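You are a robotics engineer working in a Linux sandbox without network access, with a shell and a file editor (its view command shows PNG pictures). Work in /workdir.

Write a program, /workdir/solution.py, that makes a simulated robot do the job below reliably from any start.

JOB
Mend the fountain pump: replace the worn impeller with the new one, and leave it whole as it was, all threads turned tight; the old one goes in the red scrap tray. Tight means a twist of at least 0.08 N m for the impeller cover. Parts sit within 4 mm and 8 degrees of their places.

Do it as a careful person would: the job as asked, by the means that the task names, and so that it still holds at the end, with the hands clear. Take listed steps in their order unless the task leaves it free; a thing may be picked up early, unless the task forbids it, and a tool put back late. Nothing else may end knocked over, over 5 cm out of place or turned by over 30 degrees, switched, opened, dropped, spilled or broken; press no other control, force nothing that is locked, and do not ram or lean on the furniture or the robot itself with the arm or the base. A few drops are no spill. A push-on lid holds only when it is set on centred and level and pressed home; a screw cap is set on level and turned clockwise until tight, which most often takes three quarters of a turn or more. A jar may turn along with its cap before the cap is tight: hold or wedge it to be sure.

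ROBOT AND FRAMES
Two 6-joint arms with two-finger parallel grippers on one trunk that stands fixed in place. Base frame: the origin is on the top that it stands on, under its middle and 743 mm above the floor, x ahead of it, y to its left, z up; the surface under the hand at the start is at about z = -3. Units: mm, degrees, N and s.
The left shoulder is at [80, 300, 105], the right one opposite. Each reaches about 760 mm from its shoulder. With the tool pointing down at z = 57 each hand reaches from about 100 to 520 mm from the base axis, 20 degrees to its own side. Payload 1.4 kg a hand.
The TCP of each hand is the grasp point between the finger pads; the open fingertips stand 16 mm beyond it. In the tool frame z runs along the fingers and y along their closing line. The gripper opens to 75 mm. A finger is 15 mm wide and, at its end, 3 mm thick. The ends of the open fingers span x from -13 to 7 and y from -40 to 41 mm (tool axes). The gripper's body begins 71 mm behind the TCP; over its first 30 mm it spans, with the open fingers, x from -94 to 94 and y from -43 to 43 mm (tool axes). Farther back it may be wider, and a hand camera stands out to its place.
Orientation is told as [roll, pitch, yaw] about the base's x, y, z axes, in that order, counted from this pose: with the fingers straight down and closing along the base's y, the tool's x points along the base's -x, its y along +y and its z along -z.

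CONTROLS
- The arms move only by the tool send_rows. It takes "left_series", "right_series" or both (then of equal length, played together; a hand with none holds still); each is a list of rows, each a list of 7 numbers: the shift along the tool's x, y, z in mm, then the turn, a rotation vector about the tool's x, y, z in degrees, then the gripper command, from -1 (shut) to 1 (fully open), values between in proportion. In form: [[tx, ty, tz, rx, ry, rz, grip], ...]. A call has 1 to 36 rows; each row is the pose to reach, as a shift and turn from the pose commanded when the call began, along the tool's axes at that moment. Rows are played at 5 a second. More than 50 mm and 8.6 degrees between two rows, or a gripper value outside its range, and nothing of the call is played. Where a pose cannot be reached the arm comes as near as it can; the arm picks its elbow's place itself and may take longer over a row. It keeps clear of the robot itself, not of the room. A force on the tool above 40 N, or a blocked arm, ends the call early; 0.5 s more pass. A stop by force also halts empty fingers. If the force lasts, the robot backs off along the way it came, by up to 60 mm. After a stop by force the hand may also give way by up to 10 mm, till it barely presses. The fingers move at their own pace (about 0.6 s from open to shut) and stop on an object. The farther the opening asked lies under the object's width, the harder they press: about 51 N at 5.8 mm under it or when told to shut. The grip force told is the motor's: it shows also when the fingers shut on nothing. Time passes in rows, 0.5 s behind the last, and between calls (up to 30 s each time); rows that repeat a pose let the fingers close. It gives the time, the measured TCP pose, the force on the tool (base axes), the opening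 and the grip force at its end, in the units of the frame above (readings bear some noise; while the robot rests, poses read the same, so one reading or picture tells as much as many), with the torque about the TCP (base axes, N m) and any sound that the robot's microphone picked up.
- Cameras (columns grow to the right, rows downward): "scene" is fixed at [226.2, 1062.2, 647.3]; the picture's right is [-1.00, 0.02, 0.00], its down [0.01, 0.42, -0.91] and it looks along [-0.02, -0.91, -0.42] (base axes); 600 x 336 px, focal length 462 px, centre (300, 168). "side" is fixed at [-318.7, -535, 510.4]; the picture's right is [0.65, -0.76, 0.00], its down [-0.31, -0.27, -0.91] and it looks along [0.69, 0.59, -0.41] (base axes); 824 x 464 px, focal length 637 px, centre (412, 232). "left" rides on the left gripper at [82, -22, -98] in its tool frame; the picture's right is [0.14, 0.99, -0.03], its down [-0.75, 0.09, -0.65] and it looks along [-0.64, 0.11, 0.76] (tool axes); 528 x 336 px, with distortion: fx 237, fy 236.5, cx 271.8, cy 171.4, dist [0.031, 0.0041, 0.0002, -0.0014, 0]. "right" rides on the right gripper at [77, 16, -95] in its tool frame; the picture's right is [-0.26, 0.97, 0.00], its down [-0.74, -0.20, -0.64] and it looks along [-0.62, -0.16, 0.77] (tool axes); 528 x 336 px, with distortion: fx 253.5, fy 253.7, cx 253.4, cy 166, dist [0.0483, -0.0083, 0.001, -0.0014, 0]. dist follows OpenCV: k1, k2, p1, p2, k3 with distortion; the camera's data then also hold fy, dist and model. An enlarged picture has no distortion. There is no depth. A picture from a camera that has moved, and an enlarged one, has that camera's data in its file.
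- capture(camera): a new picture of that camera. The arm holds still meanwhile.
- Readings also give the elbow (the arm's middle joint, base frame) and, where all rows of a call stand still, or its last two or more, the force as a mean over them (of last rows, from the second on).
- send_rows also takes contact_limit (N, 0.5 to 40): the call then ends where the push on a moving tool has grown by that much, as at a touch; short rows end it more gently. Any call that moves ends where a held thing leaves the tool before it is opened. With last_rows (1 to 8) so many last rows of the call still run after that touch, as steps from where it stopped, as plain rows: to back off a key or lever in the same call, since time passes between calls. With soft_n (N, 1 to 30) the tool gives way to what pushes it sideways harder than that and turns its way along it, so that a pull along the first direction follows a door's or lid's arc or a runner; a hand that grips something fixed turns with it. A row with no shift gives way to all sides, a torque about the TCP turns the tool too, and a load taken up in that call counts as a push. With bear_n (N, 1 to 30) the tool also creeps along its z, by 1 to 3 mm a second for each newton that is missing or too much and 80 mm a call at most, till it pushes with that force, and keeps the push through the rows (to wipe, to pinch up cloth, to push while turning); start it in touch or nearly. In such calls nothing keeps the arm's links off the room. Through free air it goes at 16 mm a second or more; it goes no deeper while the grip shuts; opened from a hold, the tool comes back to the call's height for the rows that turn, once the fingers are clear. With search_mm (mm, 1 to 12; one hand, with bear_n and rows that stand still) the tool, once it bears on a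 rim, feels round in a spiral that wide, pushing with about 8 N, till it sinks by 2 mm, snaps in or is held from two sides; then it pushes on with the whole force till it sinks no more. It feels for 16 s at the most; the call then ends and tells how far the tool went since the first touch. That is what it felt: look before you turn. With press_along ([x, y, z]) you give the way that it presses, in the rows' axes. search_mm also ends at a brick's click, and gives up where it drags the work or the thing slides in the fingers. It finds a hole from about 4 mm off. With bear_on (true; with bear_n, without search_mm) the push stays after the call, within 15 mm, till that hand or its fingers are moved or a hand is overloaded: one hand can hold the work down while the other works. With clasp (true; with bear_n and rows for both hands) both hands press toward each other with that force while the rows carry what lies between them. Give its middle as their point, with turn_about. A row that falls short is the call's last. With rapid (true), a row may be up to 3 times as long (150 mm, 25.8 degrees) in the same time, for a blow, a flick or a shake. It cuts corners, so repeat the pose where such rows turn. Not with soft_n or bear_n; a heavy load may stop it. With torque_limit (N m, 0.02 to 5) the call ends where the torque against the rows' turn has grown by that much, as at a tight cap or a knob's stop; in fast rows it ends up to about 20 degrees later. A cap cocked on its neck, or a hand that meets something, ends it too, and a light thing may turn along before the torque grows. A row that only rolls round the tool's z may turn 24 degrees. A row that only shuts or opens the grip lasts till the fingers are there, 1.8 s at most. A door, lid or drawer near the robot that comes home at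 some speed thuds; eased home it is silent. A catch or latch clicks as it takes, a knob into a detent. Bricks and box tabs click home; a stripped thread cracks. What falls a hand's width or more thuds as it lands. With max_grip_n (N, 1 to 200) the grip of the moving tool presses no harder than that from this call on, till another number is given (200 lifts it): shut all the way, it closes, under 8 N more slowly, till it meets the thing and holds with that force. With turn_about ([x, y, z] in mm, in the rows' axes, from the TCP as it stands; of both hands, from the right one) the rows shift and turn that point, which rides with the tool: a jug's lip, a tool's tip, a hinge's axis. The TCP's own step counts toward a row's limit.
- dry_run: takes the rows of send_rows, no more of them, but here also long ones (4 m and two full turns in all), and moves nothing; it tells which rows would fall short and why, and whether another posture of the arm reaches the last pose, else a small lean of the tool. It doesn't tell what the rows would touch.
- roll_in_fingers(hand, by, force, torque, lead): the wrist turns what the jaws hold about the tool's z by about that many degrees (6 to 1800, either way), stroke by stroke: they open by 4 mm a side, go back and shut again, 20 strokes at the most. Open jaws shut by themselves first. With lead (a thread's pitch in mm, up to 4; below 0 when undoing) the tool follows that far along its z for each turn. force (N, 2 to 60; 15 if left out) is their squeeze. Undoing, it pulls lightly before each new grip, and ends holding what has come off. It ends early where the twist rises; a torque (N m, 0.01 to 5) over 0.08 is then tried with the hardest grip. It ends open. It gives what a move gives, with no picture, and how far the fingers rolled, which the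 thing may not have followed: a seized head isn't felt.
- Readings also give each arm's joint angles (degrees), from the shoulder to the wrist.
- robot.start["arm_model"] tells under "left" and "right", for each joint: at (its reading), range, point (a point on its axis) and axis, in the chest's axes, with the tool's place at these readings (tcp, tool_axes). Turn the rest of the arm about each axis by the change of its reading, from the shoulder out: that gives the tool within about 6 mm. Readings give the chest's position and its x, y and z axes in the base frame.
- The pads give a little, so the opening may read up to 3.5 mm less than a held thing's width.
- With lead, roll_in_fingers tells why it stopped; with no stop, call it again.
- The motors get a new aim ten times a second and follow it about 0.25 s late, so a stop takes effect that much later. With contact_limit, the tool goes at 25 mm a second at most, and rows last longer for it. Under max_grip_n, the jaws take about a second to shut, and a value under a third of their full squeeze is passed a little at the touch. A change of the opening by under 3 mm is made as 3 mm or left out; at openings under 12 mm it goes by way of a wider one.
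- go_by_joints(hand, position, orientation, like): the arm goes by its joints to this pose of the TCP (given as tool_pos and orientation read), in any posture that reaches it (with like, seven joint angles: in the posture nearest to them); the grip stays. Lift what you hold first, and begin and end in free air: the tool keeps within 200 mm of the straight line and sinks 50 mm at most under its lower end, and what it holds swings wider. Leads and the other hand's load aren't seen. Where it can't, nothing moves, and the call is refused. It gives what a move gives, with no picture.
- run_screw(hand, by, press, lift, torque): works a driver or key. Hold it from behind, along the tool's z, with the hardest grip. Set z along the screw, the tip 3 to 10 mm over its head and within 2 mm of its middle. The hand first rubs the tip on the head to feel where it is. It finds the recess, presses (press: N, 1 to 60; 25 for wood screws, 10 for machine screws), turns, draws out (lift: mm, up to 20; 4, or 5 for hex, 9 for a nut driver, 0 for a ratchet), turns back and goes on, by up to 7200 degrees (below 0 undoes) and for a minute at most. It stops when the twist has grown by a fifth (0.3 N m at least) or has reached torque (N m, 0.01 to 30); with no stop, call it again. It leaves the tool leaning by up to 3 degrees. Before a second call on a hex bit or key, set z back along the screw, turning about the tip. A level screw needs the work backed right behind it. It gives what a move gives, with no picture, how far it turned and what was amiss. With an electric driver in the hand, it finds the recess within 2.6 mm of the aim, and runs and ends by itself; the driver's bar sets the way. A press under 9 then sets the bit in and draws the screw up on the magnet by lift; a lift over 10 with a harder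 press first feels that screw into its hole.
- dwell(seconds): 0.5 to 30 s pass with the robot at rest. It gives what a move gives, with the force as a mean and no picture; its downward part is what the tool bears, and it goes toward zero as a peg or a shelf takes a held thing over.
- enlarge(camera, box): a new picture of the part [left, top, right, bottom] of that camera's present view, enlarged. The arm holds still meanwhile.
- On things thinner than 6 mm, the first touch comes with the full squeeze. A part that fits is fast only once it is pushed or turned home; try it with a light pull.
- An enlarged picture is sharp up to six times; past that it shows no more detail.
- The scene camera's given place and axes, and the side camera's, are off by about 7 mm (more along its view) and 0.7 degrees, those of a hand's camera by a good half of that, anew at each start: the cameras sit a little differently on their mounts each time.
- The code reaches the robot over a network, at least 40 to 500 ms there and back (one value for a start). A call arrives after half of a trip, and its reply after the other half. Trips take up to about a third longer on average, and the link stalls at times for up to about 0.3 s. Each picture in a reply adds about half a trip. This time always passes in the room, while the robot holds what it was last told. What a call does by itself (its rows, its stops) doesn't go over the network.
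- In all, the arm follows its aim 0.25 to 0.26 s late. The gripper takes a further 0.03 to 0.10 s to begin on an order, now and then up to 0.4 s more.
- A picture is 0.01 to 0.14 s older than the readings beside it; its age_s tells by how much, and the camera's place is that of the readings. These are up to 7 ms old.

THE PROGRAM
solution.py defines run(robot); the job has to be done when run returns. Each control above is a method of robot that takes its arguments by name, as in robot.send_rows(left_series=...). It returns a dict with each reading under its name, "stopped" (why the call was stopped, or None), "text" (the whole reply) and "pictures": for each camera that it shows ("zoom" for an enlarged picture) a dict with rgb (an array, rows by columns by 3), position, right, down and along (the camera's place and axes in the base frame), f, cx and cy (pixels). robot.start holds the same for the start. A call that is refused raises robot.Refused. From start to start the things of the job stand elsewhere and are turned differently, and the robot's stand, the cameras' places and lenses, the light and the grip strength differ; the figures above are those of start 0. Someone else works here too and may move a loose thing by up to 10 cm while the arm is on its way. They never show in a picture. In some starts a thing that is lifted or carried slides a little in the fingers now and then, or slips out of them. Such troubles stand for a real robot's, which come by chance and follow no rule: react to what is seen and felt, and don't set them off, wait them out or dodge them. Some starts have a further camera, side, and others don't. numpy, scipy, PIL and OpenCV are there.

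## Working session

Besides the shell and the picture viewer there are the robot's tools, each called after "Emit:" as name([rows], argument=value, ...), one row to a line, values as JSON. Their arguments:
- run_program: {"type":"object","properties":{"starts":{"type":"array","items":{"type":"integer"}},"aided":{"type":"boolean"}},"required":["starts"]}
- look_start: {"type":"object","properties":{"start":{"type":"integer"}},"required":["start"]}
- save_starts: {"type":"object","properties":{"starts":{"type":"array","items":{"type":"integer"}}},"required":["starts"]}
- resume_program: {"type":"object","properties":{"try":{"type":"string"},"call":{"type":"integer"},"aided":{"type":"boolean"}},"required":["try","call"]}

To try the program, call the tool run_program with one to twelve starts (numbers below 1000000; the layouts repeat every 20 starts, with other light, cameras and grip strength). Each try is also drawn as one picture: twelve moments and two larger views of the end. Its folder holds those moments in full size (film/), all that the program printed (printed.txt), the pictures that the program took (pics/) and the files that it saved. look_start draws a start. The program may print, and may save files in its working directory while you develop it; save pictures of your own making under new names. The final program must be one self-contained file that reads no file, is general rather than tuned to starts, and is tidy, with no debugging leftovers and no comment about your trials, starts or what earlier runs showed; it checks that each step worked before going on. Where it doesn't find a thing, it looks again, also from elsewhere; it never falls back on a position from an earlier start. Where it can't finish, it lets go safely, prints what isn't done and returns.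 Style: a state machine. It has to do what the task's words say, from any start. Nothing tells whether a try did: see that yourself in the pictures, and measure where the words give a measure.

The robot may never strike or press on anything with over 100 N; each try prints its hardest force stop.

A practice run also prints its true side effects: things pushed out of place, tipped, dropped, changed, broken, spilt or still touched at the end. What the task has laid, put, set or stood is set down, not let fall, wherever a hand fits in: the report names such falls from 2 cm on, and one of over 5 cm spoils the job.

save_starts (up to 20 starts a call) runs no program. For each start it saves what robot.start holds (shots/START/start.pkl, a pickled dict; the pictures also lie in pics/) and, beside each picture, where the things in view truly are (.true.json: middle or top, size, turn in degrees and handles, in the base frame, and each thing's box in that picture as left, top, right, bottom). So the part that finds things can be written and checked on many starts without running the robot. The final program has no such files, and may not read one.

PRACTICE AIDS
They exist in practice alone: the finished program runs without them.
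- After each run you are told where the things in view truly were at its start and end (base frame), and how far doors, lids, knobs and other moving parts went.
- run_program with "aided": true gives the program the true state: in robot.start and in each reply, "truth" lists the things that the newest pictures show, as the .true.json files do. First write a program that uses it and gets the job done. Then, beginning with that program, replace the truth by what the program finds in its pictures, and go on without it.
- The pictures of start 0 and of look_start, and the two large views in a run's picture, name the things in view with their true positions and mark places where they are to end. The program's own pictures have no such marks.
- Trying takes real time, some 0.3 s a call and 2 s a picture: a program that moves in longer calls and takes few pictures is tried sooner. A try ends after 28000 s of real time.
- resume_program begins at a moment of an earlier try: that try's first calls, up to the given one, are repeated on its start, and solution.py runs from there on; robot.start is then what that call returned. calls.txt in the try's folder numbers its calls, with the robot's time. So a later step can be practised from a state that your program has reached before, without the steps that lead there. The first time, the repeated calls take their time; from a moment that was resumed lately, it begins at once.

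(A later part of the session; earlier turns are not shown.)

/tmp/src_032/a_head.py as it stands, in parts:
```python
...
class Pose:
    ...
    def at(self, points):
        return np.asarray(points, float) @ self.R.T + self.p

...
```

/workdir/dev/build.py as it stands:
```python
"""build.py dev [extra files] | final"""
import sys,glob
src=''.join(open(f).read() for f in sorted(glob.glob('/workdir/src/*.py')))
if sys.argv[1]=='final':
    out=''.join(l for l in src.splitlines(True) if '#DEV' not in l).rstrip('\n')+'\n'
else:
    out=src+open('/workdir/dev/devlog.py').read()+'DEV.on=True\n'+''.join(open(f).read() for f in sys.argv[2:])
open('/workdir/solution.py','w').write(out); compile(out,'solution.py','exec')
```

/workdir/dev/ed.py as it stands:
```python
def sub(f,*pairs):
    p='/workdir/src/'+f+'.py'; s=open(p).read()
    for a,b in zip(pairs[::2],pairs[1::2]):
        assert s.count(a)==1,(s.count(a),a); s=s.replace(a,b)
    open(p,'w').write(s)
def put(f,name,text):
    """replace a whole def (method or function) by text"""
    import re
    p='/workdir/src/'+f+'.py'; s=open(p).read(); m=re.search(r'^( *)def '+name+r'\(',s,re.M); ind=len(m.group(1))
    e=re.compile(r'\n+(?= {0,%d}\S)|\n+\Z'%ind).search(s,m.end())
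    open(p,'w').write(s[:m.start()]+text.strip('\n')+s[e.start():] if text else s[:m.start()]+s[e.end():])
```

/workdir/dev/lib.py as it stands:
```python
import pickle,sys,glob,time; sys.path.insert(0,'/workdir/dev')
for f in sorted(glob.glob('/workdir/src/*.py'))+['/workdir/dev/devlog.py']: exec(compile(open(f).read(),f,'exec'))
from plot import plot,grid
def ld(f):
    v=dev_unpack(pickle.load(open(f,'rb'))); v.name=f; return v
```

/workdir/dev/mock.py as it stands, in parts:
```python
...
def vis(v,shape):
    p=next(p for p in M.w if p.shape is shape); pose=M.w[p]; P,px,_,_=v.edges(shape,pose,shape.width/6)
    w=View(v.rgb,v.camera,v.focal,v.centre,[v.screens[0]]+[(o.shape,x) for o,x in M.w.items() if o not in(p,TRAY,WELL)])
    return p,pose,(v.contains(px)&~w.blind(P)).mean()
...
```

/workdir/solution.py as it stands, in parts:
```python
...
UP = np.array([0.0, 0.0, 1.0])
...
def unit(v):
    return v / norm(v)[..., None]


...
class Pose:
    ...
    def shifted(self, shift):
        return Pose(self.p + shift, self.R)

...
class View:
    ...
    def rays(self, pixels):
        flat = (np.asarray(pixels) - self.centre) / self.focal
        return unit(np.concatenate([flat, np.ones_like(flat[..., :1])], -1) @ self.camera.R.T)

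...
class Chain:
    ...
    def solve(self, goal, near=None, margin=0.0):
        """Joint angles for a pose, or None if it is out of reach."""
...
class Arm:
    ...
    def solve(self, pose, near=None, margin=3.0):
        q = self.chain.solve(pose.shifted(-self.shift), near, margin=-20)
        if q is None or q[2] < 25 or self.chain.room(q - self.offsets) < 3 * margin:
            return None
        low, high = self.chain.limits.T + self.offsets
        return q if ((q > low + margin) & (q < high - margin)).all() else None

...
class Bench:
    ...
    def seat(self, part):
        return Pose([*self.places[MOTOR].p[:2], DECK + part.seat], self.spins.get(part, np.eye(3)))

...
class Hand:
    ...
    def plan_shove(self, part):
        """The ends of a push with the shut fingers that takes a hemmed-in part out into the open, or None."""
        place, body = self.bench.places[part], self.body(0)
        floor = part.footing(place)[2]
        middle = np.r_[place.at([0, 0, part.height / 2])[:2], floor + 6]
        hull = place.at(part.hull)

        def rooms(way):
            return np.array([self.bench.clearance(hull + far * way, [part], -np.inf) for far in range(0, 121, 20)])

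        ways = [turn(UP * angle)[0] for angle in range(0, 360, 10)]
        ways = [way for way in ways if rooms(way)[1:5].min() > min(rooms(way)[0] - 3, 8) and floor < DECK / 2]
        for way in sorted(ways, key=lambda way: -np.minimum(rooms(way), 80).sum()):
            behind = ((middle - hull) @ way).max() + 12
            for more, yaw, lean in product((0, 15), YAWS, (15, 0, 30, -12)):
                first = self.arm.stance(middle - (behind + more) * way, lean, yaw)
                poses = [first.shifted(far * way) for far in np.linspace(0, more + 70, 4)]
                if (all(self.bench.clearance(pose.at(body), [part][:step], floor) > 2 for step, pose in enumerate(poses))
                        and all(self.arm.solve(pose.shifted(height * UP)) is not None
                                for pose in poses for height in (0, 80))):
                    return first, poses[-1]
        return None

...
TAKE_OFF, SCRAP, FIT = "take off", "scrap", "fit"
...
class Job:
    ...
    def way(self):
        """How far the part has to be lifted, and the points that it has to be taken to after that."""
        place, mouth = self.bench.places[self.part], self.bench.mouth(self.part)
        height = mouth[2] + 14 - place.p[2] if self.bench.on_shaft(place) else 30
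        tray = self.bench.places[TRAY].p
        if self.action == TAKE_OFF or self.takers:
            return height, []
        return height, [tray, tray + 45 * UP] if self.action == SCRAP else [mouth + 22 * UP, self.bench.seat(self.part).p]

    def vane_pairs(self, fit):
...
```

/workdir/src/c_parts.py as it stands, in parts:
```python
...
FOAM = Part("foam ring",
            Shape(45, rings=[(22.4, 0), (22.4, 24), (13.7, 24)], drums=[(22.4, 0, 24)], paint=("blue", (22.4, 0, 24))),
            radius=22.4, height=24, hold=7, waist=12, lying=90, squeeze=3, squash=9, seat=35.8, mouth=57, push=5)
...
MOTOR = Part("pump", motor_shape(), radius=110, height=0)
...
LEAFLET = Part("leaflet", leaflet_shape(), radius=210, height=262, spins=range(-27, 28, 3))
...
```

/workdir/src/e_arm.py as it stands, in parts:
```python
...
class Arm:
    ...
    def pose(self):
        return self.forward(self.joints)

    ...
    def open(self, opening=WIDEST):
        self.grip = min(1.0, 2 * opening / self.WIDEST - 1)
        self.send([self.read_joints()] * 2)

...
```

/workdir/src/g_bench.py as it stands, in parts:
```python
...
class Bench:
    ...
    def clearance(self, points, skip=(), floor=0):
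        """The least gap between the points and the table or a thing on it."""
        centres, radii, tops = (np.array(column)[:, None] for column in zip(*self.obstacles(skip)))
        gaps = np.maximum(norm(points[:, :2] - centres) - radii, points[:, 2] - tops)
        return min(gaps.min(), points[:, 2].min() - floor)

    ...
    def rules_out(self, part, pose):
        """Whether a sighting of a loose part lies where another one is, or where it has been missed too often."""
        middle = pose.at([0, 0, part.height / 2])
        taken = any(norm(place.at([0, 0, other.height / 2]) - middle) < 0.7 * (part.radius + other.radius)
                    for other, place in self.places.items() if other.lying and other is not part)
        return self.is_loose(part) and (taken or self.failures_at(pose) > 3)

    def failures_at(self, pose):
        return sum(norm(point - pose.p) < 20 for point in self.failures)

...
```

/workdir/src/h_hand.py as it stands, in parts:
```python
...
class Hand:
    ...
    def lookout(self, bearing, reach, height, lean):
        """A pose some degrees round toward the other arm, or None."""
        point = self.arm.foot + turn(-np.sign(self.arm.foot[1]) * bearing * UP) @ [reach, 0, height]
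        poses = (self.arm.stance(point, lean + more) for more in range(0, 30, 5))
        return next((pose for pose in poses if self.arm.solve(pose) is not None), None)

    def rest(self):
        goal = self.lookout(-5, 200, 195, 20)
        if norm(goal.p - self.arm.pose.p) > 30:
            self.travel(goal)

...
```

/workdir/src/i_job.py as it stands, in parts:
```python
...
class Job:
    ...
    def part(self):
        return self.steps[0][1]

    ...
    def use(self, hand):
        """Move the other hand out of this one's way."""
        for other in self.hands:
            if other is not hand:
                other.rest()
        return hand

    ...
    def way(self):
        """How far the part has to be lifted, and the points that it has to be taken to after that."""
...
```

```bash
cd /workdir; cp -r src /tmp/src_040; cat > /tmp/e1.py <<'EOF'
from ed import *
sub('i_job', '''        """Move the other hand out of this one's way."""
        for other in self.hands:
            if other is not hand:
                other.rest()
''', '''        """Move the other hand out of this one's way, and farther while a step keeps failing."""
        for other in self.hands:
            if other is not hand:
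                other.rest(-30 if self.setbacks > 2 else -5)
''')
sub('h_hand', '''    def rest(self):
        goal = self.lookout(-5, 200, 195, 20)
''', '''    def rest(self, bearing=-5):
        goal = self.lookout(bearing, 200, 195, 20)
''')
sub('g_bench', '''        """Whether a sighting of a loose part lies where another one is, or where it has been missed too often."""
        middle = pose.at([0, 0, part.height / 2])
''', '''        """Whether a sighting of a loose part lies where another thing is, or where it has been missed too often."""
        middle = pose.at([0, 0, part.height / 2])
        others = [other for other in self.places if other not in (MOTOR, LEAFLET)]
        inside = self.clearance(middle[None], others, -np.inf) < part.radius / 2 - 14
''', '''(taken or self.failures_at(pose) > 3)''', '''(inside or taken or self.failures_at(pose) > 3)''')
EOF
PYTHONPATH=dev python3 /tmp/e1.py; cat dev/mock.py; cat dev/mocks.sh; cat src/d_view.py
```

```text
"""mock.py first last [move]: planning only, with a perfect arm and perfect sight"""
from lib import *
import traceback,io,contextlib
class Mock:
    class Refused(Exception): pass
    def __init__(s,n,move):
        s.rng=np.random.default_rng(n); s.start=pickle.load(open(f'/workdir/shots/{n%20}/start.pkl','rb')); s.move=move
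        import json
        T={t['name']:t for f in glob.glob(f'/workdir/shots/{n%20}/pics/*.true.json') for t in json.load(open(f))['things']}
        P=lambda k,z:Pose([*T[k]['centre'][:2],z],turn(UP*T[k]['yaw']))
        s.w={p:P('strainer cage',DECK+p.seat) for p in(MOTOR,WELL,WORN,BUSH,COVER,CAGE)}; s.w[NEW]=P('new impeller',0); s.w[TRAY]=P('scrap tray',0); s.leaf=P('pump leaflet',0); s.w[LEAFLET]=s.leaf@Pose([0,-97,2],turn(UP*90))
        s.w[WORN].R=turn(UP*s.rng.uniform(0,360))
        s.w0={p:x.R for p,x in s.w.items()}
        s.pose={h:Pose(s.start[h+'_tool_pos'],Rotation.from_euler('xyz',s.start[h+'_orientation'],degrees=True).as_matrix()@FINGERS_DOWN) for h in('left','right')}
        s.ch={h:Chain(s.start['arm_model'][h],np.array(s.start['chest position'])) for h in s.pose}; s.q={h:s.ch[h].home for h in s.pose}
        s.off={h:s.rng.normal(0,[0,.5,.7,2.5,1.3,2]) for h in s.pose}
        s.width={h:75. for h in s.pose}; s.hold={h:None for h in s.pose}; s.rows=0; s.calls=0; s.job=None; s.turned=0; s.least=(99,); s.lleaf=(999,); s.ymax=0; s.drops=[]; s.text=''; s.turns=0; s.faults=[]; s.bad=[]
    def floor(s,p): return 4*(norm((p-s.w[TRAY].p)[:2])<50)
    def hand(s,h): return s.job.hands[h=='right']
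    def true(s,h): a=s.hand(h).arm; return a.forward(s.q[h]+a.offsets)
    def reply(s):
        o=dict(stopped=None,text=s.text,t=0); s.calls+=1; s.text=''
        for h,p in s.pose.items():
            p=s.ch[h].forward(s.q[h])
            o.update({h+'_tool_pos':p.p,h+'_orientation':Rotation.from_matrix(p.R@FINGERS_DOWN).as_euler('xyz',degrees=True),h+'_joint angles':np.insert(s.q[h],2,0),h+'_grip_width':s.width[h]})
        return o
    def send_rows(s,left_series=None,right_series=None,**k):
        h='left' if left_series else 'right'; rows=left_series or right_series; p0=s.pose[h]; last=np.zeros(7); assert len(rows)<=36
        cut=s.rng.integers(len(rows)) if 'fault' in s.move and s.rng.random()<.012 and s.calls>3 else -1
        for i,r in enumerate(np.array(rows)):
            if i==cut: s.faults.append(s.state[:7]+':'+s.job.part.name.split()[0 if s.job.part.shape.period else 1] if s.job.steps else 'end'); s.pose[h]=s.ch[h].forward(s.q[h]); return dict(s.reply(),stopped='slip fault')
            assert norm(r[:3]-last[:3])<50 and norm(turn_vector(turn(r[3:6])@turn(last[3:6]).T))<8.6; last=r; s.rows+=1
            s.pose[h]=p0@Pose(r[:3],turn(r[3:6])); q=s.ch[h].solve(s.pose[h],s.q[h],-.5); assert q is not None,('unreachable',s.q[h]); s.q[h]=q; T=s.true(h)
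            if s.hold[h]:
                p,g=s.hold[h]; new=T@g; on=norm((new.p-s.w[MOTOR].p)[:2])<8; floor=DECK+p.seat if on else s.floor(p.footing(new))
                if not on and norm((s.w[p].p-s.w[MOTOR].p)[:2])<8 and new.p[2]<DECK+p.mouth-1: s.bad.append(f'DRAG {p.name} {s.state} {s.faults[-1:]}')
                fix=new.shifted(UP*max(0,floor-p.span(new)[0]))
                if p is COVER and on and (s.turned<360 or new.p[2]<DECK+4):
                    t=s.turned+wrap(heading(new.R[:,0])-heading(s.w[p].R[:,0])); s.turned=np.clip(t,0,360)
                    fix=Pose([*new.p[:2],DECK+s.turned/120],turn(UP*max(0,-t))@new.R) if s.turned<360 or new.p[2]<DECK+3 else fix
                if p is CAGE and on and new.p[2]<DECK-1 and len(s.job.steps)==1: s.text='heard: snap'
                a=s.hand(h).arm; q=a.chain.solve((fix@g.inverse).shifted(-a.shift),q+a.offsets,-20)-a.offsets; s.q[h]=q; s.w[p]=new=fix
                if 'drop' in s.move and not on and p.span(new)[0]>15 and s.rng.random()<.004 and len(s.drops)<2:
                    for k in range(99):
                        x=p.resting(s.rng.choice([0,p.lying,p.lying,p.lying,180*(p is not BUSH)]),s.rng.uniform(0,360)).shifted(new.p*[1,1,0]+turn(UP*s.rng.uniform(0,360))[0]*s.rng.uniform(0,90)); B=Bench(); B.places={o:y for o,y in s.w.items() if o is not p}
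                        if min(norm(x.at([0,0,p.height/2])[:2]-c)-r for c,r,_ in B.obstacles())>p.radius+12 and s.leaf.inverse.at(x.p)[1]<-96-p.radius-10: break
                    s.w[p]=x; s.hold[h]=None; s.width[h]=0; s.drops.append(f'{p.name[-5:]} {x.p.round()} {x.tilt:.0f} {heading(x.axis):.0f}'); s.pose[h]=s.ch[h].forward(s.q[h]); return dict(s.reply(),stopped='slip')
            if s.calls>4:
                B=Bench(); B.places={p:x for p,x in s.w.items() if (norm((x.p-T.at(TIP))[:2])>25 or p is MOTOR) and p is not LEAFLET}
                for x in s.hold.values(): x and B.places.pop(x[0],0)
                pts=T.at(s.hand(h).body(s.width[h]))
                if norm((s.w[MOTOR].p-T.at(TIP))[:2])>12 and pts[:,2].min()>8: s.least=min(s.least,(round(B.clearance(pts[pts[:,2]>20])),s.state))
                l=s.leaf.inverse.at(pts); s.lleaf=min(s.lleaf,(round(np.maximum((-96+l[:,2]*.45-l[:,1])*.9,abs(l[:,0])-210).min()),s.state)); s.ymax=max(s.ymax,abs(pts[:,1]).max())
        w=(rows[-1][6]+1)*37.5; T=s.true(h)
        if w>1:
            if s.hold[h]:
                p=s.hold[h][0]; x=s.w[p]
                on=norm((x.p-s.w[MOTOR].p)[:2])<8
                if on and p is BUSH: s.w[p]=Pose([*x.p[:2],DECK+p.seat],x.R)
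                if on and p is COVER: s.w[p]=Pose([*x.p[:2],DECK+s.turned/120],x.R)
                if not on and p.span(x)[0]>14: s.bad.append(f'FALL {p.name} {s.state} {p.span(x)[0]:.0f}'); s.w[p]=x=x.shifted(-p.span(x)[0]*UP)
                if x.tilt>3 and not on: s.w[p]=p.resting(0 if x.tilt<25 else p.lying if x.tilt<150 else 180,heading(x.axis)).shifted(p.footing(x)-(x.axis*[1,1,0]*p.waist if x.tilt<25 else 0))
            s.hold[h]=None; s.width[h]=w
        elif not s.hold[h]:
            c=[p for p in(CAGE,COVER,BUSH,WORN,NEW) if norm(s.w[p].at([0,0,p.hold if s.w[p].upright else p.waist])-T.at(TIP))<7]
            s.width[h]=2*c[0].radius-1.4 if c else 0; s.hold[h]=(c[0],T.inverse@s.w[c[0]]) if c else None
        return s.reply()
    def enlarge(s,camera,box):
        o=s.reply(); l=s.hand(camera).eye.lens; c=s.ch[camera].forward(s.q[camera])@l.camera
        assert min(box)>=0 and box[2]<=528 and box[3]<=336 and box[2]>box[0]+8,box
        o['pictures']={'zoom':dict(rgb=np.full((336,528,3),128,np.uint8),position=c.p,right=c.R[:,0],down=c.R[:,1],along=c.R[:,2],f=l.focal,cx=l.centre[0],cy=l.centre[1])}; return o
def vis(v,shape):
    p=next(p for p in M.w if p.shape is shape); pose=M.w[p]; P,px,_,_=v.edges(shape,pose,shape.width/6)
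    w=View(v.rgb,v.camera,v.focal,v.centre,[v.screens[0]]+[(o.shape,x) for o,x in M.w.items() if o not in(p,TRAY,WELL)])
    return p,pose,(v.contains(px)&~w.blind(P)).mean()
def locate(v,shape,guess,reach,tilt=.5,rise=2):
    if shape.width==30: return Fit(guess,.9,0)
    p,pose,k=vis(v,shape); shown=np.ones(32)
    if 'fault' in M.move and M.rng.random()<.03: M.blind=(M.calls+M.rng.integers(1,4),p); M.faults.append('~'+M.state[:7]+':'+shape.name)
    if M.calls<getattr(M,'blind',(0,))[0] and M.blind[1] is p: k=0
    if p is WORN: shown[-24:]=np.repeat([0,1,1,0,1,1],4)
    return Fit(Pose(pose.p.copy(),pose.R),.7*min(1,k/.6)*(k>.3)*(norm(pose.p-guess.p)<reach+3+2*rise),shown)
def scan(v,shape,att,tiles):
    p,pose,k=vis(v,shape); return [pose] if k>(.35 if p is LEAFLET else .55) and norm(pose.p-v.camera.p)<600 and norm((tiles-pose.p)[:,:2]).min()<70 else []
def cal(e,*a): e.arm.offsets=M.off[e.arm.side]
Hand.bareness=lambda h,s:(h.face(PATCH,Pose(s)),1)[1]; View.locate=locate; View.scan=scan; Eye.calibrate=cal; Arm.FRICTION=np.zeros(6); Arm.STIFFNESS=np.ones(6)*1e3
def dev_state(job,name):
    M.job=job; M.state=name
    M.turns+=name=='pick_up_fallen'
    if 'move' in M.move and name=='locate' and M.rng.random()<.25:
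        c=[p for p in(CAGE,COVER,BUSH,NEW,TRAY) if M.w[p].p[2]<3 and not(p is TRAY and M.w[WORN].p[2]<10)]
        if not c: return
        p=c[M.rng.integers(len(c))]
        for k in range(30):
            x=M.w[p].shifted(turn(UP*M.rng.uniform(0,360))[0]*M.rng.uniform(30,100)); B=Bench(); B.places={o:y for o,y in M.w.items() if o is not p}
            if min(norm(x.p[:2]-c)-r for c,r,_ in B.obstacles())>p.radius+20 and M.leaf.inverse.at(x.p)[1]<-96-p.radius-20: M.w[p]=x; break
import lib; lib.dev_state=dev_state; lib.dev_log=lambda *a,**k:0
for n in range(int(sys.argv[1]),int(sys.argv[2])):
    M=Mock(n,' '.join(sys.argv[3:])); t0=time.time(); err=''; out=io.StringIO()
    try:
        with contextlib.redirect_stdout(out): run(M)
    except Exception as e: err=f'{M.state}: {e!r} '+' '.join(f'{f.name}:{f.lineno}' for f in traceback.extract_tb(e.__traceback__)[2:])
    ok=all(norm(M.w[p].p-M.w[MOTOR].at([0,0,p.seat]))<2 for p in(NEW,BUSH,COVER,CAGE)) and norm(WORN.footing(M.w[WORN])-M.w[TRAY].p)<45 and M.turned<1
    err+=' spin '+' '.join(f'{wrap(heading(M.w[p].R[:,0])-heading(M.w0[o][:,0]),p.shape.period or 360):.0f}' for p,o in((NEW,WORN),(BUSH,BUSH),(COVER,COVER),(CAGE,CAGE)))
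    if 'full' in M.move: print(out.getvalue()[-1500:],{p.shape.name:(x.p.round().tolist(),round(x.tilt)) for p,x in M.w.items()},M.turned,M.drops)
    if 'fault' in M.move:
        print(n,'ok' if ok and 'mended' in out.getvalue() else 'FAIL',M.calls,len(M.faults),*M.least,*M.bad[:2],*([] if ok and 'mended' in out.getvalue() else [M.faults[-3:],' | '.join(dict.fromkeys(l[:70] for l in out.getvalue().split('\n')[-16:] if l and 'slip' not in l))[-330:]]),flush=True); continue
    print(n,'ok' if ok else 'FAIL',*M.bad[:2],M.calls,M.rows,f'{time.time()-t0:.0f}s',*M.least,'leaf',*M.lleaf,'y',round(M.ymax),err,M.drops,M.turns,' | '.join(dict.fromkeys(l[-75:] for l in out.getvalue().split('\n') if l and 'slip' not in l and 'mended' not in l and 'Not done' not in l))[:300],flush=True)
export OMP_NUM_THREADS=1 OPENBLAS_NUM_THREADS=1; m=$(( ($1+$2)/2 ))
python3 /workdir/dev/mock.py $1 $m $3 > /tmp/0 2>&1 & python3 /workdir/dev/mock.py $m $2 $3 > /tmp/1 2>&1; wait; cat /tmp/0 /tmp/1
# ------------------------------------------------------------------ vision

# Ranges of log(green / red) and log(green / blue) for each colour.
COLOURS = {
    "green": ((0.24, 3.0), (0.0, 3.0)),
    "blue": ((0.3, 3.0), (-3.0, -0.15)),
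    "red": ((-3.0, -0.45), (-3.0, 3.0)),
}
DIRECTIONS = 12
TILE = 50
TILES = np.array([(x, y, 0.0) for x in range(75, 590, TILE) for y in range(-500, 501, TILE)])


def facing(gradients, x, y):
    """The share of the change in colour that goes along a direction."""
    xx, xy, yy = gradients
    return (x * x * xx + 2 * x * y * xy + y * y * yy) / (xx + yy)


@dataclass
class Fit:
    pose: Pose
    quality: float      # the share of the model's edges that the picture shows
    shown: np.ndarray   # that share, edge by edge


def best_of(fits):
    return max(fits, key=lambda fit: fit.quality, default=None)


class View:
    """A picture without distortion, with its camera."""

    def __init__(self, rgb, camera, focal, centre, screens=()):
        self.rgb, self.camera, self.focal, self.centre = rgb, camera, focal, np.asarray(centre)
        self.screens = screens
        self.size = np.array(rgb.shape[1::-1])
        self.smaller = {}

    @classmethod
    def of(cls, picture):
        axes = np.array([picture["right"], picture["down"], picture["along"]]).T
        camera = Pose(picture["position"], Rotation.from_matrix(axes).as_matrix())
        return cls(picture["rgb"], camera, picture["f"], (picture["cx"] - 0.5, picture["cy"] - 0.5))

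    def reduced(self, scale):
        scale = 2 ** (round(3 * np.log2(scale)) / 3)
        if scale < 1 and scale not in self.smaller:
            rgb = cv2.resize(self.rgb, None, fx=scale, fy=scale, interpolation=cv2.INTER_AREA)
            centre = (self.centre + 0.5) * scale - 0.5
            self.smaller[scale] = View(rgb, self.camera, self.focal * scale, centre, self.screens)
        return self.smaller.get(scale, self)

    def blind(self, points):
        """Which of the points lie behind one of the screens, each a shape with its pose."""
        hidden = np.zeros(len(points), bool)
        for shape, pose in self.screens:
            hidden |= shape.hides(pose.inverse.at(points), pose.inverse.at(self.camera.p), margin=1.0)
        return hidden

    def project(self, points):
        local = (points - self.camera.p) @ self.camera.R
        return self.centre + self.focal * local[..., :2] / np.maximum(local[..., 2:], 1)

    def rays(self, pixels):
        flat = (np.asarray(pixels) - self.centre) / self.focal
        return unit(np.concatenate([flat, np.ones_like(flat[..., :1])], -1) @ self.camera.R.T)

    def scale_at(self, point):
        """Pixels per millimetre."""
        return self.focal / max((point - self.camera.p) @ self.camera.axis, 1)

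    def contains(self, pixels, margin=2):
        return ((pixels > margin) & (pixels < self.size - 1 - margin)).all(-1)

    @cached_property
    def smooth(self):
        return cv2.GaussianBlur(self.rgb.astype(np.float32), (0, 0), 0.9)

    @cached_property
    def colour_maps(self):
        log = np.log(self.smooth + 6)
        ratios = log[..., 1] - log[..., 0], log[..., 1] - log[..., 2]
        return {name: np.prod([np.clip(np.minimum(r - low, high - r) / 0.15 + 0.5, 0, 1)
                               for r, (low, high) in zip(ratios, ranges)], axis=0)
                for name, ranges in COLOURS.items()}

    @cached_property
    def gradients(self):
        """The products xx, xy and yy of the relative change in colour at each pixel."""
        level = 8 * (self.smooth.mean(2, keepdims=True) + 25)
        gx, gy = cv2.Sobel(self.smooth, -1, 1, 0) / level, cv2.Sobel(self.smooth, -1, 0, 1) / level
        return np.array([(gx * gx).sum(2) + 1e-9, (gx * gy).sum(2), (gy * gy).sum(2) + 1e-9])

    @cached_property
    def edge_maps(self):
        """For each direction, how clearly an edge runs across it at each pixel, less the clutter around."""
        power = self.gradients[0] + self.gradients[2]
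        crest = power / cv2.dilate(power, np.ones((3, 3)))
        strength = np.sqrt(crest) * power / (power + 0.03 ** 2)
        maps = np.array([strength * facing(self.gradients, float(np.cos(a)), float(np.sin(a))) ** 4
                         for a in np.arange(DIRECTIONS) * np.pi / DIRECTIONS])
        return maps - cv2.GaussianBlur(maps.mean(0), (0, 0), 12)

    def edges(self, shape, pose, step):
        """The model's visible edge points, their pixels, normals there and edge numbers."""
        points, tangents, numbers = shape.outline(pose.inverse.at(self.camera.p), step)
        points = pose.at(points)
        pixels = self.project(points)
        along = unit(self.project(points + 0.1 * tangents @ pose.R.T) - pixels + 1e-9)
        return points, pixels, np.c_[along[:, 1], -along[:, 0]], numbers

    def mean_at(self, maps, layers, places, offsets):
        pixels = self.project(places[:, None] + offsets)
        u, v = np.clip(np.rint(pixels), 0, self.size - 1).astype(int).transpose(2, 0, 1)
        return np.where(self.contains(pixels, 0), maps[layers, v, u], 0.05).mean(1)

    def painted(self, shape, R, places):
        """How well the picture's colour suits the shape at each of the places (0 to 1)."""
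        if not shape.paint:
            return np.ones(len(places))
        colour = self.colour_maps[shape.paint[0]][None]
        return np.minimum(self.mean_at(colour, 0, places, shape.paint_points() @ R.T) / 0.6, 1)

    def match(self, shape, R, places):
        """How well the shape, turned by R, suits the picture at each of some close places."""
        middle = places.mean(0)
        points, _, normals, _ = self.edges(shape, Pose(middle, R), shape.width / 11)
        seen = ~self.blind(points)
        if seen.mean() < 0.3:
            return np.zeros(len(places))
        layers = np.rint(np.arctan2(normals[:, 1], normals[:, 0]) * DIRECTIONS / np.pi).astype(int)
        score = self.mean_at(self.edge_maps, layers[seen] % DIRECTIONS, places, points[seen] - middle)
        return score * self.painted(shape, R, places)

    def nearest_edges(self, pixels, normals, reach):
        """The way along each normal to the likeliest edge, and that edge's weight."""
        ways = np.arange(-reach - 1, reach + 1.01, 0.5)
        spots = pixels[:, None] + ways[:, None] * normals[:, None]
        beside = 1.5 * np.c_[-normals[:, 1], normals[:, 0]][:, None]
        profile = sum(cv2.remap(self.smooth, (spots + k * beside).astype(np.float32), None,
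                                cv2.INTER_LINEAR, borderMode=cv2.BORDER_REPLICATE) for k in (-1, 0, 1)) / 3
        slope = norm(profile[:, 2:] - profile[:, :-2])
        before, here, after = slope[:, :-2], slope[:, 1:-1], slope[:, 2:]
        ways, contrast = ways[2:-2], here / (profile[:, 2:-2].mean(2) + 25)
        peaks = (here >= after) & (here > before)
        merit = peaks * np.minimum(contrast, 0.12) * np.exp(-0.5 * (ways / (0.6 * reach)) ** 2)
        best = np.arange(len(pixels)), merit.argmax(1)
        bend = np.minimum((before - 2 * here + after)[best], -1e-6)
        offsets = ways[best[1]] + 0.25 * (before - after)[best] / bend
        return peaks[best] * offsets, peaks[best] * np.clip((contrast[best] - 0.012) / 0.035, 0, 1)

    def refine(self, shape, pose, prior, spread):
        """Draw the model onto the picture's edges; spread says how far to trust the prior."""
        stiffness = np.diag(np.array(spread, float) ** -2)
        scale = self.scale_at(pose.p)
        widest = max(2.5, shape.width * scale / 25)
        for reach in np.geomspace(widest, 2, 6):
            points, pixels, normals, numbers = self.edges(shape, pose, max(3 / scale, shape.width / 60))
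            seen = self.contains(pixels) & ~self.blind(points)
            if seen.mean() < 0.3:
                return Fit(pose, 0.0, np.zeros(numbers.max() + 1))
            points, pixels, normals = points[seen], pixels[seen], normals[seen]
            offsets, clear = self.nearest_edges(pixels, normals, reach)
            local = (points - self.camera.p) @ self.camera.R
            pull = np.c_[normals, -(normals * local[:, :2]).sum(1) / local[:, 2]]
            pull = self.focal / local[:, 2:] * pull @ self.camera.R.T
            slopes = np.c_[pull, np.radians(np.cross(points - pose.p, pull))]
            strayed = np.r_[pose.p - prior.p, turn_vector(swing(prior.axis, pose.axis))]
            step = np.zeros(6)
            for tolerance in reach * np.array([0.6, 0.45, 0.35, 0.3]):
                weights = clear / (1 + ((offsets - slopes @ step) / tolerance) ** 2) ** 2 / reach ** 2
                step = np.linalg.solve(slopes.T @ (slopes * weights[:, None]) + stiffness,
                                       slopes.T @ (weights * offsets) - stiffness @ strayed)
            pose = Pose(pose.p + step[:3], turn(step[3:]) @ pose.R)
        u, v = np.clip(np.rint(pixels + offsets[:, None] * normals), 0, self.size - 1).astype(int).T
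        agree = clear * np.exp(-0.5 * ((offsets - slopes @ step) / 0.8) ** 2)
        agree *= facing(self.gradients[:, v, u], *normals.T) ** 3
        counts = np.bincount(numbers[seen], minlength=numbers.max() + 1)
        shown = np.bincount(numbers[seen], agree, len(counts)) / np.maximum(counts, 1)
        colour = min(1, 2 * self.painted(shape, pose.R, pose.p[None])[0])
        return Fit(pose, agree.mean() * min(1, seen.mean() / 0.6) * colour, shown)

    def locate(self, shape, guess, reach, tilt=0.5, rise=2.0):
        """Fit the shape within reach of a guess whose axis is good to tilt and its height to rise."""
        coarse = self.reduced(40 / (shape.width * self.scale_at(guess.p)))
        across = 1.3 / coarse.scale_at(guess.p)
        along = min(0.04 * norm(guess.p - self.camera.p), 2 * rise)
        flat = np.arange(-(reach // across), reach // across + 1) * across
        sight = unit(guess.p - self.camera.p)
        places = guess.p + np.stack(np.meshgrid(flat, flat, 0), -1).reshape(-1, 3)
        depths = np.arange(-(2.5 * rise // along), 2.5 * rise // along + 1) * along
        leans = [np.zeros(3)] + [lean * turn(UP * a)[0] for lean in np.arange(3.5, 2 * tilt, 3.5)
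                                 for a in np.arange(0, 360, 210 / lean)]
        trials = []
        for lean, spin, depth in product(leans, np.arange(0, shape.period or 1, 10), depths):
            R = guess.R @ turn(lean) @ turn(UP * wrap(spin, shape.period or 1))
            scores = coarse.match(shape, R, places + depth * sight)
            trials.append((scores.max(), Pose(places[scores.argmax()] + depth * sight, R)))
        trials.sort(key=lambda trial: -trial[0])
        spread = (2 * reach, 2 * reach, rise, tilt, tilt, 10)
        fit = best_of(self.refine(shape, pose, guess, spread) for _, pose in trials[:5])
        nudges = np.array([sight * min(rise, along), *(shape.width / 25 * self.camera.R.T[:2])])
        for _ in range(3):
            last = fit
            poses = [fit.pose.shifted(nudge) for nudge in (*nudges, *-nudges)]
            poses += [fit.pose.spun(spin) for spin in (6, -6) if shape.period]
            poses += [Pose(fit.pose.p, turn(2 * turn(UP * angle)[0]) @ fit.pose.R)
                      for angle in range(0, 360, 90) if tilt > 1]
            fit = best_of([fit, *(self.refine(shape, pose, guess, spread) for pose in poses)])
            if fit.quality < max(last.quality + 0.02, 0.25):
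                break
        dev_fit(self, shape, guess, fit, (reach, tilt, rise))  #DEV
        return fit

    @cached_property
    def bare_map(self):
        """Where the picture shows plain table (0 or 1)."""
        log = cv2.GaussianBlur(np.log(self.smooth + 6), (0, 0), 1.2)
        plain = cv2.morphologyEx(log, cv2.MORPH_GRADIENT, np.ones((3, 3))).max(2) < 0.07
        pixels = self.project(TILES[~self.blind(TILES)])
        u, v = np.rint(pixels[self.contains(pixels)]).astype(int).T
        if plain[v, u].sum() < 3:
            return np.zeros(plain.shape)
        unlike = log - np.median(log[v, u][plain[v, u]], axis=0)
        return 1.0 * (plain & (abs(unlike.mean(2)) < 0.35) & (np.ptp(unlike, axis=2) < 0.16))

    def isolated(self, shape, R, places):
        """How much the shape would stand out from bare table at each of the places (0 to 1)."""
        middle = places.mean(0)
        points, pixels, _, _ = self.edges(shape, Pose(middle, R), shape.width / 6)
        centre = points.mean(0)
        rim = points[ConvexHull(pixels).vertices] - centre
        around = self.mean_at(self.bare_map[None], 0, places, centre - middle + rim + 14 * unit(rim))
        within = self.mean_at(self.bare_map[None], 0, places, centre - middle + 0.8 * rim)
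        return around * np.minimum((1 - within) / 0.6, 1)

    def scan(self, shape, attitudes, tiles):
        """Likely poses, the best first, of a shape in one of its attitudes on one of the tiles."""
        trials = []
        for tile, attitude in product(tiles[self.contains(self.project(tiles), -15)], attitudes):
            if not 7 < shape.width * self.scale_at(tile) < 500:
                continue
            coarse = self.reduced(28 / (shape.width * self.scale_at(tile)))
            flat = np.arange(-TILE / 2, TILE / 2, 1.3 / coarse.scale_at(tile))
            places = tile + attitude.p + np.stack(np.meshgrid(flat, flat, 0), -1).reshape(-1, 3)
            likely = (coarse.painted if shape.paint or tile[2] > 1 else self.isolated)(shape, attitude.R, places)
            places, likely = places[likely > 0.4], likely[likely > 0.4]
            if len(places):
                scores = likely * coarse.match(shape, attitude.R, places) * ~self.blind(places + 5 * UP)
                trials.append((scores.max(), Pose(places[scores.argmax()], attitude.R)))
        trials.sort(key=lambda trial: -trial[0])
        DEV.scores = {id(pose): score for score, pose in trials}  #DEV
        return [pose for score, pose in trials if score > 0.07]
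```

```bash
cd /workdir; cat > /tmp/e1.py <<'EOF'
from ed import *
sub('g_bench', '''        inside = self.clearance(''', '''        inside = not pose.upright and self.clearance(''')
EOF
PYTHONPATH=dev python3 /tmp/e1.py
python3 - <<'EOF'
s=open('/workdir/dev/mock.py').read()
s=s.replace("""def vis(v,shape):
""","""def vis(v,shape):
    if not any(p.shape is shape for p in M.w): return FOAM,Pose([900,0,0]),0
""")
open('/workdir/dev/mock.py','w').write(s)
EOF
time sh dev/mocks.sh 0 20 | cut -c1-200
```

```text
0 ok 442 1895 21s 12 grip leaf 55 put_aside y 418  spin -0 -0 0 -0 [] 0 
1 ok 459 2031 22s 15 grip leaf 15 grip y 457  spin -0 -0 0 -0 [] 0 
2 ok 443 1895 21s 15 survey leaf 53 tighten y 419  spin -0 0 0 -0 [] 0 
3 ok 442 1853 20s 12 survey leaf 74 tighten y 431  spin 0 0 0 -0 [] 0 
4 ok 458 2007 20s 15 survey leaf 86 put_aside y 453  spin -0 -0 0 -0 [] 0 
5 ok 443 1876 19s 15 survey leaf 91 grip y 406  spin -0 -0 0 0 [] 0 
6 ok 463 2129 21s 13 survey leaf 19 put_on y 491  spin -0 0 0 -0 [] 0 
7 ok 440 1886 23s 16 survey leaf 122 scrap y 467  spin 0 -40 0 -0 [] 0 
8 ok 463 2133 22s 15 survey leaf 82 locate y 502  spin -5 -0 0 0 [] 0 
9 ok 441 1948 26s 15 survey leaf 126 tighten y 548  spin -0 0 0 0 [] 0 
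10 ok 444 1951 23s 1 grip leaf 95 grip y 479  spin -0 0 0 -0 [] 0 
11 ok 446 1871 20s 13 survey leaf 109 scrap y 402  spin -0 -0 0 0 [] 0 
12 ok 437 1859 23s 15 survey leaf 75 grip y 547  spin 0 0 0 0 [] 0 
13 ok 447 1978 20s 14 survey leaf 52 grip y 455  spin 0 -0 0 0 [] 0 
14 ok 450 1956 20s 14 survey leaf 100 tighten y 502  spin -0 -0 0 0 [] 0 
15 ok 463 2054 21s 13 survey leaf 141 grip y 419  spin -0 -0 0 -0 [] 0 
16 ok 471 2101 22s 15 put_aside leaf 52 put_aside y 474  spin 0 -0 0 0 [] 0 
17 ok 446 1919 24s 12 grip leaf 41 grip y 431  spin -0 -0 0 -0 [] 0 
18 ok 437 1876 26s 14 survey leaf 127 tighten y 455  spin -0 0 0 -0 [] 0 
19 ok 457 2043 23s 14 survey leaf 17 put_aside y 459  spin -0 -0 0 -0 [] 0 
real	3m43.972s
user	7m10.154s
sys	0m0.883s
```

```bash
cd /workdir; python3 dev/build.py final; wc solution.py; awk 'length>120{print FILENAME": "FNR": "length}' solution.py; grep -n -i "dev_\|DEV\|start \|trial\|run 0" solution.py | head -20; cat src/a_head.py src/b_shape.py src/f_eye.py; python3 -m pyflakes solution.py 2>&1 | head
```

```text
 1886 10669 90280 solution.py
solution.py: 1303: 121
solution.py: 1676: 122
164:            points.append(start + (np.arange(count)[:, None] + 0.5) / count * (end - start))
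523:        trials = []
527:            trials.append((scores.max(), Pose(places[scores.argmax()] + depth * sight, R)))
528:        trials.sort(key=lambda trial: -trial[0])
530:        fit = best_of(self.refine(shape, pose, guess, spread) for _, pose in trials[:5])
567:        trials = []
578:                trials.append((scores.max(), Pose(places[scores.argmax()], attitude.R)))
579:        trials.sort(key=lambda trial: -trial[0])
580:        return [pose for score, pose in trials if score > 0.07]
749:        start = last = self.joints
779:        start = self.pose
1480:        """Start the held part onto the pump, aiming off the axis by miss. Returns whether it went on."""
1810:        """Bring the held part over the shaft and start it on, feeling round if it catches."""
"""Replace the worn impeller of the fountain pump.

The pump is a stack on one upright shaft: impeller, bush, screw cover (which
carries the foam ring) and push-on strainer cage.  The arms are soft and lie
off their readings, so each part, and each part in the fingers, is measured in
the hand's own camera by fitting a model of its edges.  Units: mm and degrees.
"""
from contextlib import suppress
from dataclasses import dataclass, field, replace
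from functools import cached_property
from itertools import product

import cv2
import numpy as np
from scipy.optimize import least_squares
from scipy.spatial import ConvexHull
from scipy.spatial.transform import Rotation

# ---------------------------------------------------------------- geometry

UP = np.array([0.0, 0.0, 1.0])
FINGERS_DOWN = np.diag([-1.0, 1.0, -1.0])


def norm(v):
    return np.linalg.norm(v, axis=-1)


def unit(v):
    return v / norm(v)[..., None]


def turn(vector):
    """The rotation matrix of a rotation vector."""
    return cv2.Rodrigues(np.radians(np.asarray(vector, float)))[0]


def turn_vector(matrix):
    return Rotation.from_matrix(matrix).as_rotvec(degrees=True)


def angle_between(a, b):
    return np.degrees(np.arctan2(norm(np.cross(a, b)), a @ b))


def swing(a, b):
    """The shortest rotation that takes direction a to direction b."""
    axis = np.cross(a, b)
    return turn(axis / max(norm(axis), 1e-12) * angle_between(a, b))


def heading(v):
    return np.degrees(np.arctan2(v[1], v[0]))


def wrap(angle, period=360):
    return (angle + period / 2) % period - period / 2


def spaced(points, gap, count):
    """The first few points that keep a gap from one another."""
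    kept = []
    for point in points:
        if all(norm(point - other) > gap for other in kept):
            kept.append(point)
        if len(kept) == count:
            break
    return kept


@dataclass
class Pose:
    p: np.ndarray
    R: np.ndarray = field(default_factory=lambda: np.eye(3))

    def __post_init__(self):
        self.p = np.asarray(self.p, float)

    def __matmul__(self, other):
        return Pose(self.at(other.p), self.R @ other.R)

    @property
    def axis(self):
        return self.R[:, 2]

    @property
    def tilt(self):
        return angle_between(self.axis, UP)

    @property
    def upright(self):
        return self.tilt < 15

    @property
    def levelled(self):
        return Pose(self.p, turn(UP * heading(self.R[:, 0])))

    @property
    def inverse(self):
        return Pose(-self.R.T @ self.p, self.R.T)

    def at(self, points):
        return np.asarray(points, float) @ self.R.T + self.p

    def shifted(self, shift):
        return Pose(self.p + shift, self.R)

    def raised(self, height):
        return self.shifted(height * self.axis)

    def spun(self, angle):
        return Pose(self.p, self.R @ turn(UP * angle))

    def turned(self, rotation, about):
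        return Pose(about + rotation @ (self.p - about), rotation @ self.R)


# ------------------------------------------------------------- edge models

class Shape:
    """The edges of a thing, in its own frame with z along its axis.

    rings: (radius, z) circles; drums: (radius, z0, z1) solid cylinders;
    lines: pairs of points; blocks: corners of convex solids that hide edges;
    paint: a colour's name and the drum that has that colour.
    """

    def __init__(self, width, rings=(), drums=(), lines=(), blocks=(), paint=None, period=0):
        self.width, self.rings, self.drums, self.lines = width, rings, drums, list(lines)
        self.paint, self.period = paint, period
        self.blocks = [np.unique(ConvexHull(b).equations.round(6), axis=0) for b in blocks]

    def hides(self, points, eye, margin=-0.15):
        """Which of the points lie behind a solid, seen from the eye."""
        sight = eye - points + 1e-9
        hidden = np.zeros(len(points), bool)
        flat, run = points[:, :2], sight[:, :2]
        nearest = -(flat * run).sum(1) / (run ** 2).sum(1)
        for radius, z0, z1 in self.drums:
            ends = (np.array([[z0 - margin], [z1 + margin]]) - points[:, 2]) / sight[:, 2]
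            enter, leave = np.maximum(ends.min(0), 0), np.minimum(ends.max(0), 1)
            passing = norm(flat + np.clip(nearest, enter, leave)[:, None] * run)
            hidden |= (leave > enter) & (passing < radius + margin)
        for planes in self.blocks:
            rate = sight @ planes[:, :3].T
            crossing = (margin - points @ planes[:, :3].T - planes[:, 3]) / rate
            hidden |= np.where(rate < 0, crossing, 0).max(1) < np.where(rate > 0, crossing, 1).min(1)
        return hidden

    def outline(self, eye, step):
        """Points on the edges that the eye sees, their tangents and edge numbers."""
        points, tangents, lines = [], [], []
        for radius, z in self.rings:
            a = np.linspace(0, 2 * np.pi, max(8, int(2 * np.pi * radius / step)), endpoint=False)
            points.append(np.c_[radius * np.cos(a), radius * np.sin(a), np.full_like(a, z)])
            tangents.append(np.c_[-np.sin(a), np.cos(a), 0 * a])
        for radius, z0, z1 in self.drums:
            half = np.arccos(min(1, radius / (norm(eye[:2]) + 1e-9)))
            for a in np.arctan2(eye[1], eye[0]) + np.array([half, -half]):
                x, y = radius * np.cos(a), radius * np.sin(a)
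                lines.append(((x, y, z0), (x, y, z1)))
        for start, end in np.array(lines + self.lines, float):
            count = max(1, round(norm(end - start) / step))
            points.append(start + (np.arange(count)[:, None] + 0.5) / count * (end - start))
            tangents.append(np.tile(unit(end - start), (count, 1)))
        numbers = np.repeat(np.arange(len(points)), [len(p) for p in points])
        points, tangents = np.vstack(points), np.vstack(tangents)
        seen = ~self.hides(points, eye)
        return points[seen], tangents[seen], numbers[seen]

    def paint_points(self):
        radius, z0, z1 = self.paint[1]
        a = np.arange(16) * np.pi / 8
        z = np.where(np.arange(16) % 2, 0.8 * z0 + 0.2 * z1, z1)
        return np.c_[0.8 * radius * np.cos(a), 0.8 * radius * np.sin(a), z]


def box_corners(xs, ys, zs):
    return np.array([(x, y, z) for x in xs for y in ys for z in zs], float)


class Eye:
    """The camera on a hand."""

    def __init__(self, arm):
        self.arm = arm
        self.lens = View.of(arm.link.readings["pictures"][arm.side])
        self.lens.camera = arm.read_pose().inverse @ self.lens.camera
        self.mount = Pose(np.zeros(3))  # from the camera's given place on the hand to its true one

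    def snap(self, centre=None, radius=None):
        """A picture around a point of the tool's frame, or the whole view, in that frame as given."""
        box = np.r_[0, 0, self.lens.size]
        if centre is not None:
            half = np.minimum(max(radius * self.lens.scale_at(centre), 25), self.lens.size / 2)
            middle = np.clip(self.lens.project(centre), half, self.lens.size - half)
            box = np.r_[np.ceil(middle - half), np.floor(middle + half)]
        reply = self.arm.link.call("enlarge", camera=self.arm.side, box=box.tolist())
        view = View.of(reply["pictures"]["zoom"])
        view.camera = self.arm.read_pose().inverse @ view.camera
        return view

    def placed(self, snap, hand, screens=()):
        """That picture in the work frame. The fingers and the screens (shape, pose) block the view."""
        camera = hand @ self.mount @ snap.camera
        screens = [(Shape(30, blocks=finger_corners(self.arm.opening)), hand), *screens]
        return View(snap.rgb, camera, snap.focal, snap.centre, screens)

    def look(self, centre=None, radius=None, screens=()):
        snap = self.snap(None if centre is None else self.arm.pose.inverse.at(centre), radius)
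        return self.placed(snap, self.arm.pose, screens)

    def find_fingers(self):
        """Where the camera sees the point that the readings call the TCP."""
        snap = self.snap(np.zeros(3), 38)
        fit = snap.locate(finger_edges(self.arm.opening), Pose(np.zeros(3)), reach=12, tilt=0.5, rise=10)
        return fit.pose.p if fit.quality > 0.5 else None

    def calibrate(self, sightings, fingers, anchor):
        """Set joint offsets, mount and shift so that all sightings agree on one upright thing.

        A sighting is the joint readings and the thing's pose in the tool's frame as given.
        """
        spread = np.repeat([1, 2.5, 0.6, 3, 30], 3)

        def adopt(x):
            self.arm.offsets, self.arm.shift = x[:6].copy(), x[12:].copy()
            self.mount = Pose(x[9:12]) @ Pose(np.zeros(3)).turned(turn(x[6:9]), self.lens.camera.p)

        def misfit(x):
            adopt(x)
            errors = []
            for q, seen in sightings:
                pose = self.arm.forward(q + self.arm.offsets) @ self.mount @ seen
                error = np.r_[(pose.p - anchor) / 0.7, np.degrees(pose.axis[:2]) / 0.25]
                errors.append(error / (1 + error @ error / 15) ** 0.25)
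            if fingers is not None:
                errors.append(self.mount.at(fingers) / 0.6)
            return np.concatenate([*errors, x / spread])

        best = least_squares(misfit, np.zeros(15), x_scale=spread, xtol=1e-4, ftol=1e-4)
        adopt(best.x)
        dev_log("  calibrated", self.arm.side, best.x, norm(best.fun[:5 * len(sightings)].reshape(-1, 5)), best.fun[-18:-15])  #DEV
python3.13: No module named pyflakes
```

```bash
cd /workdir; time sh dev/mocks.sh 100 124 fault | cut -c1-420
```

```text
100 ok 519 4 12 grip
101 ok 555 5 15 grip
102 ok 561 7 13 survey
103 ok 486 7 12 survey
104 ok 493 2 14 survey
105 ok 699 20 14 survey
106 ok 1521 24 13 survey
107 ok 721 10 16 survey
108 FAIL 1029 18 16 put_aside ['tighten:cover', 'tighten:cover', 'recover:cover'] tighten: the impeller cover is no longer where it was | Not done: fit the impeller cover, fit the strainer cage.
109 ok 1211 32 15 survey
110 ok 1128 25 1 grip
111 ok 516 7 12 survey
112 ok 524 6 13 survey
113 ok 1071 14 4 grip
114 ok 773 11 14 survey
115 ok 880 11 5 scrap
116 ok 703 17 13 recover
117 ok 601 8 12 grip
118 ok 521 8 14 survey
119 ok 769 6 12 survey
120 ok 908 18 12 grip
121 ok 811 13 15 grip
122 ok 751 15 19 put_on
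123 ok 613 12 12 survey
real	7m3.664s
user	13m24.247s
sys	0m1.335s
```

```bash
cd /workdir; sed -n '1303p;1676p' solution.py; sed -i 's/\btrials\b/ranked/g; s/lambda trial: -trial\[0\]/lambda entry: -entry[0]/' src/d_view.py
cat > /tmp/e1.py <<'EOF'
from ed import *
sub('h_hand', '''                if (all(self.bench.clearance(pose.at(body), [part][:step], floor) > 2 for step, pose in enumerate(poses))
                        and all(self.arm.solve(pose.shifted(height * UP)) is not None
                                for pose in poses for height in (0, 80))):
''', '''                gaps = [self.bench.clearance(pose.at(body), [] if pose is poses[0] else [part], floor)
                        for pose in poses]
                if min(gaps) > 2 and all(self.arm.solve(pose.shifted(height * UP)) is not None
                                         for pose in poses for height in (0, 80)):
''')
sub('i_job', '''        return height, [tray, tray + 45 * UP] if self.action == SCRAP else [mouth + 22 * UP, self.bench.seat(self.part).p]
''', '''        if self.action == SCRAP:
            return height, [tray, tray + 45 * UP]
        return height, [mouth + 22 * UP, self.bench.seat(self.part).p]
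''')
EOF
PYTHONPATH=dev python3 /tmp/e1.py; python3 dev/build.py final; awk 'length>120{print FILENAME": "FNR": "length}' solution.py
python3 - <<'EOF'
import ast,re,collections,builtins
s=open('/workdir/solution.py').read(); t=ast.parse(s)
c=collections.Counter(re.findall(r'\w+',s))
for n in ast.walk(t):
    if isinstance(n,(ast.FunctionDef,ast.ClassDef)) and c[n.name]<2: print('unused',n.name)
    if isinstance(n,ast.Name) and isinstance(n.ctx,ast.Store) and c[n.id]<2: print('unused var',n.id)
    if isinstance(n,ast.Attribute) and isinstance(n.ctx,ast.Store) and c[n.attr]<2: print('unused attr',n.attr)
    if isinstance(n,ast.FunctionDef):
        st={m.id for m in ast.walk(n) if isinstance(m,ast.Name) and isinstance(m.ctx,ast.Store)}|{a.arg for a in n.args.args}
        ld={m.id for m in ast.walk(n) if isinstance(m,ast.Name) and isinstance(m.ctx,ast.Load)}
        if st-ld-{'_','self'}: print(n.name,st-ld-{'_','self'})
defined={m.id for m in ast.walk(t) if isinstance(m,ast.Name) and isinstance(m.ctx,ast.Store)}|{a.arg for a in ast.walk(t) if isinstance(a,ast.arg)}|{n.name for n in ast.walk(t) if isinstance(n,(ast.FunctionDef,ast.ClassDef,ast.ExceptHandler))}|{a.asname or a.name for a in ast.walk(t) if isinstance(a,ast.alias)}
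print({m.id for m in ast.walk(t) if isinstance(m,ast.Name)}-defined-set(dir(builtins)))
print(re.findall(r'\n\n\n\n+',s).__len__())
EOF
sh dev/mocks.sh 0 2 | cut -c1-200; cp solution.py /tmp/final_041.py; cp -r src /tmp/src_041
```

```text
                if (all(self.bench.clearance(pose.at(body), [part][:step], floor) > 2 for step, pose in enumerate(poses))
        return height, [tray, tray + 45 * UP] if self.action == SCRAP else [mouth + 22 * UP, self.bench.seat(self.part).p]
unused __post_init__
unused __matmul__
unused rays
set()
0
0 ok 442 1895 20s 12 grip leaf 55 put_aside y 418  spin -0 -0 0 -0 [] 0 
1 ok 459 2031 23s 15 grip leaf 15 grip y 457  spin -0 -0 0 -0 [] 0 
```

```bash
cd /workdir; grep -l "\.rays(" dev/*.py | head; cat > /tmp/e1.py <<'EOF'
from ed import *
sub('d_view', '''    def rays(self, pixels):
        flat = (np.asarray(pixels) - self.centre) / self.focal
        return unit(np.concatenate([flat, np.ones_like(flat[..., :1])], -1) @ self.camera.R.T)

''', '')
EOF
PYTHONPATH=dev python3 /tmp/e1.py; python3 dev/build.py final; python3 -c "import solution; print('ok')"; rm -rf __pycache__; cp solution.py /tmp/final_041.py; rm -rf /tmp/src_041; cp -r src /tmp/src_041
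```

```text
ok
```

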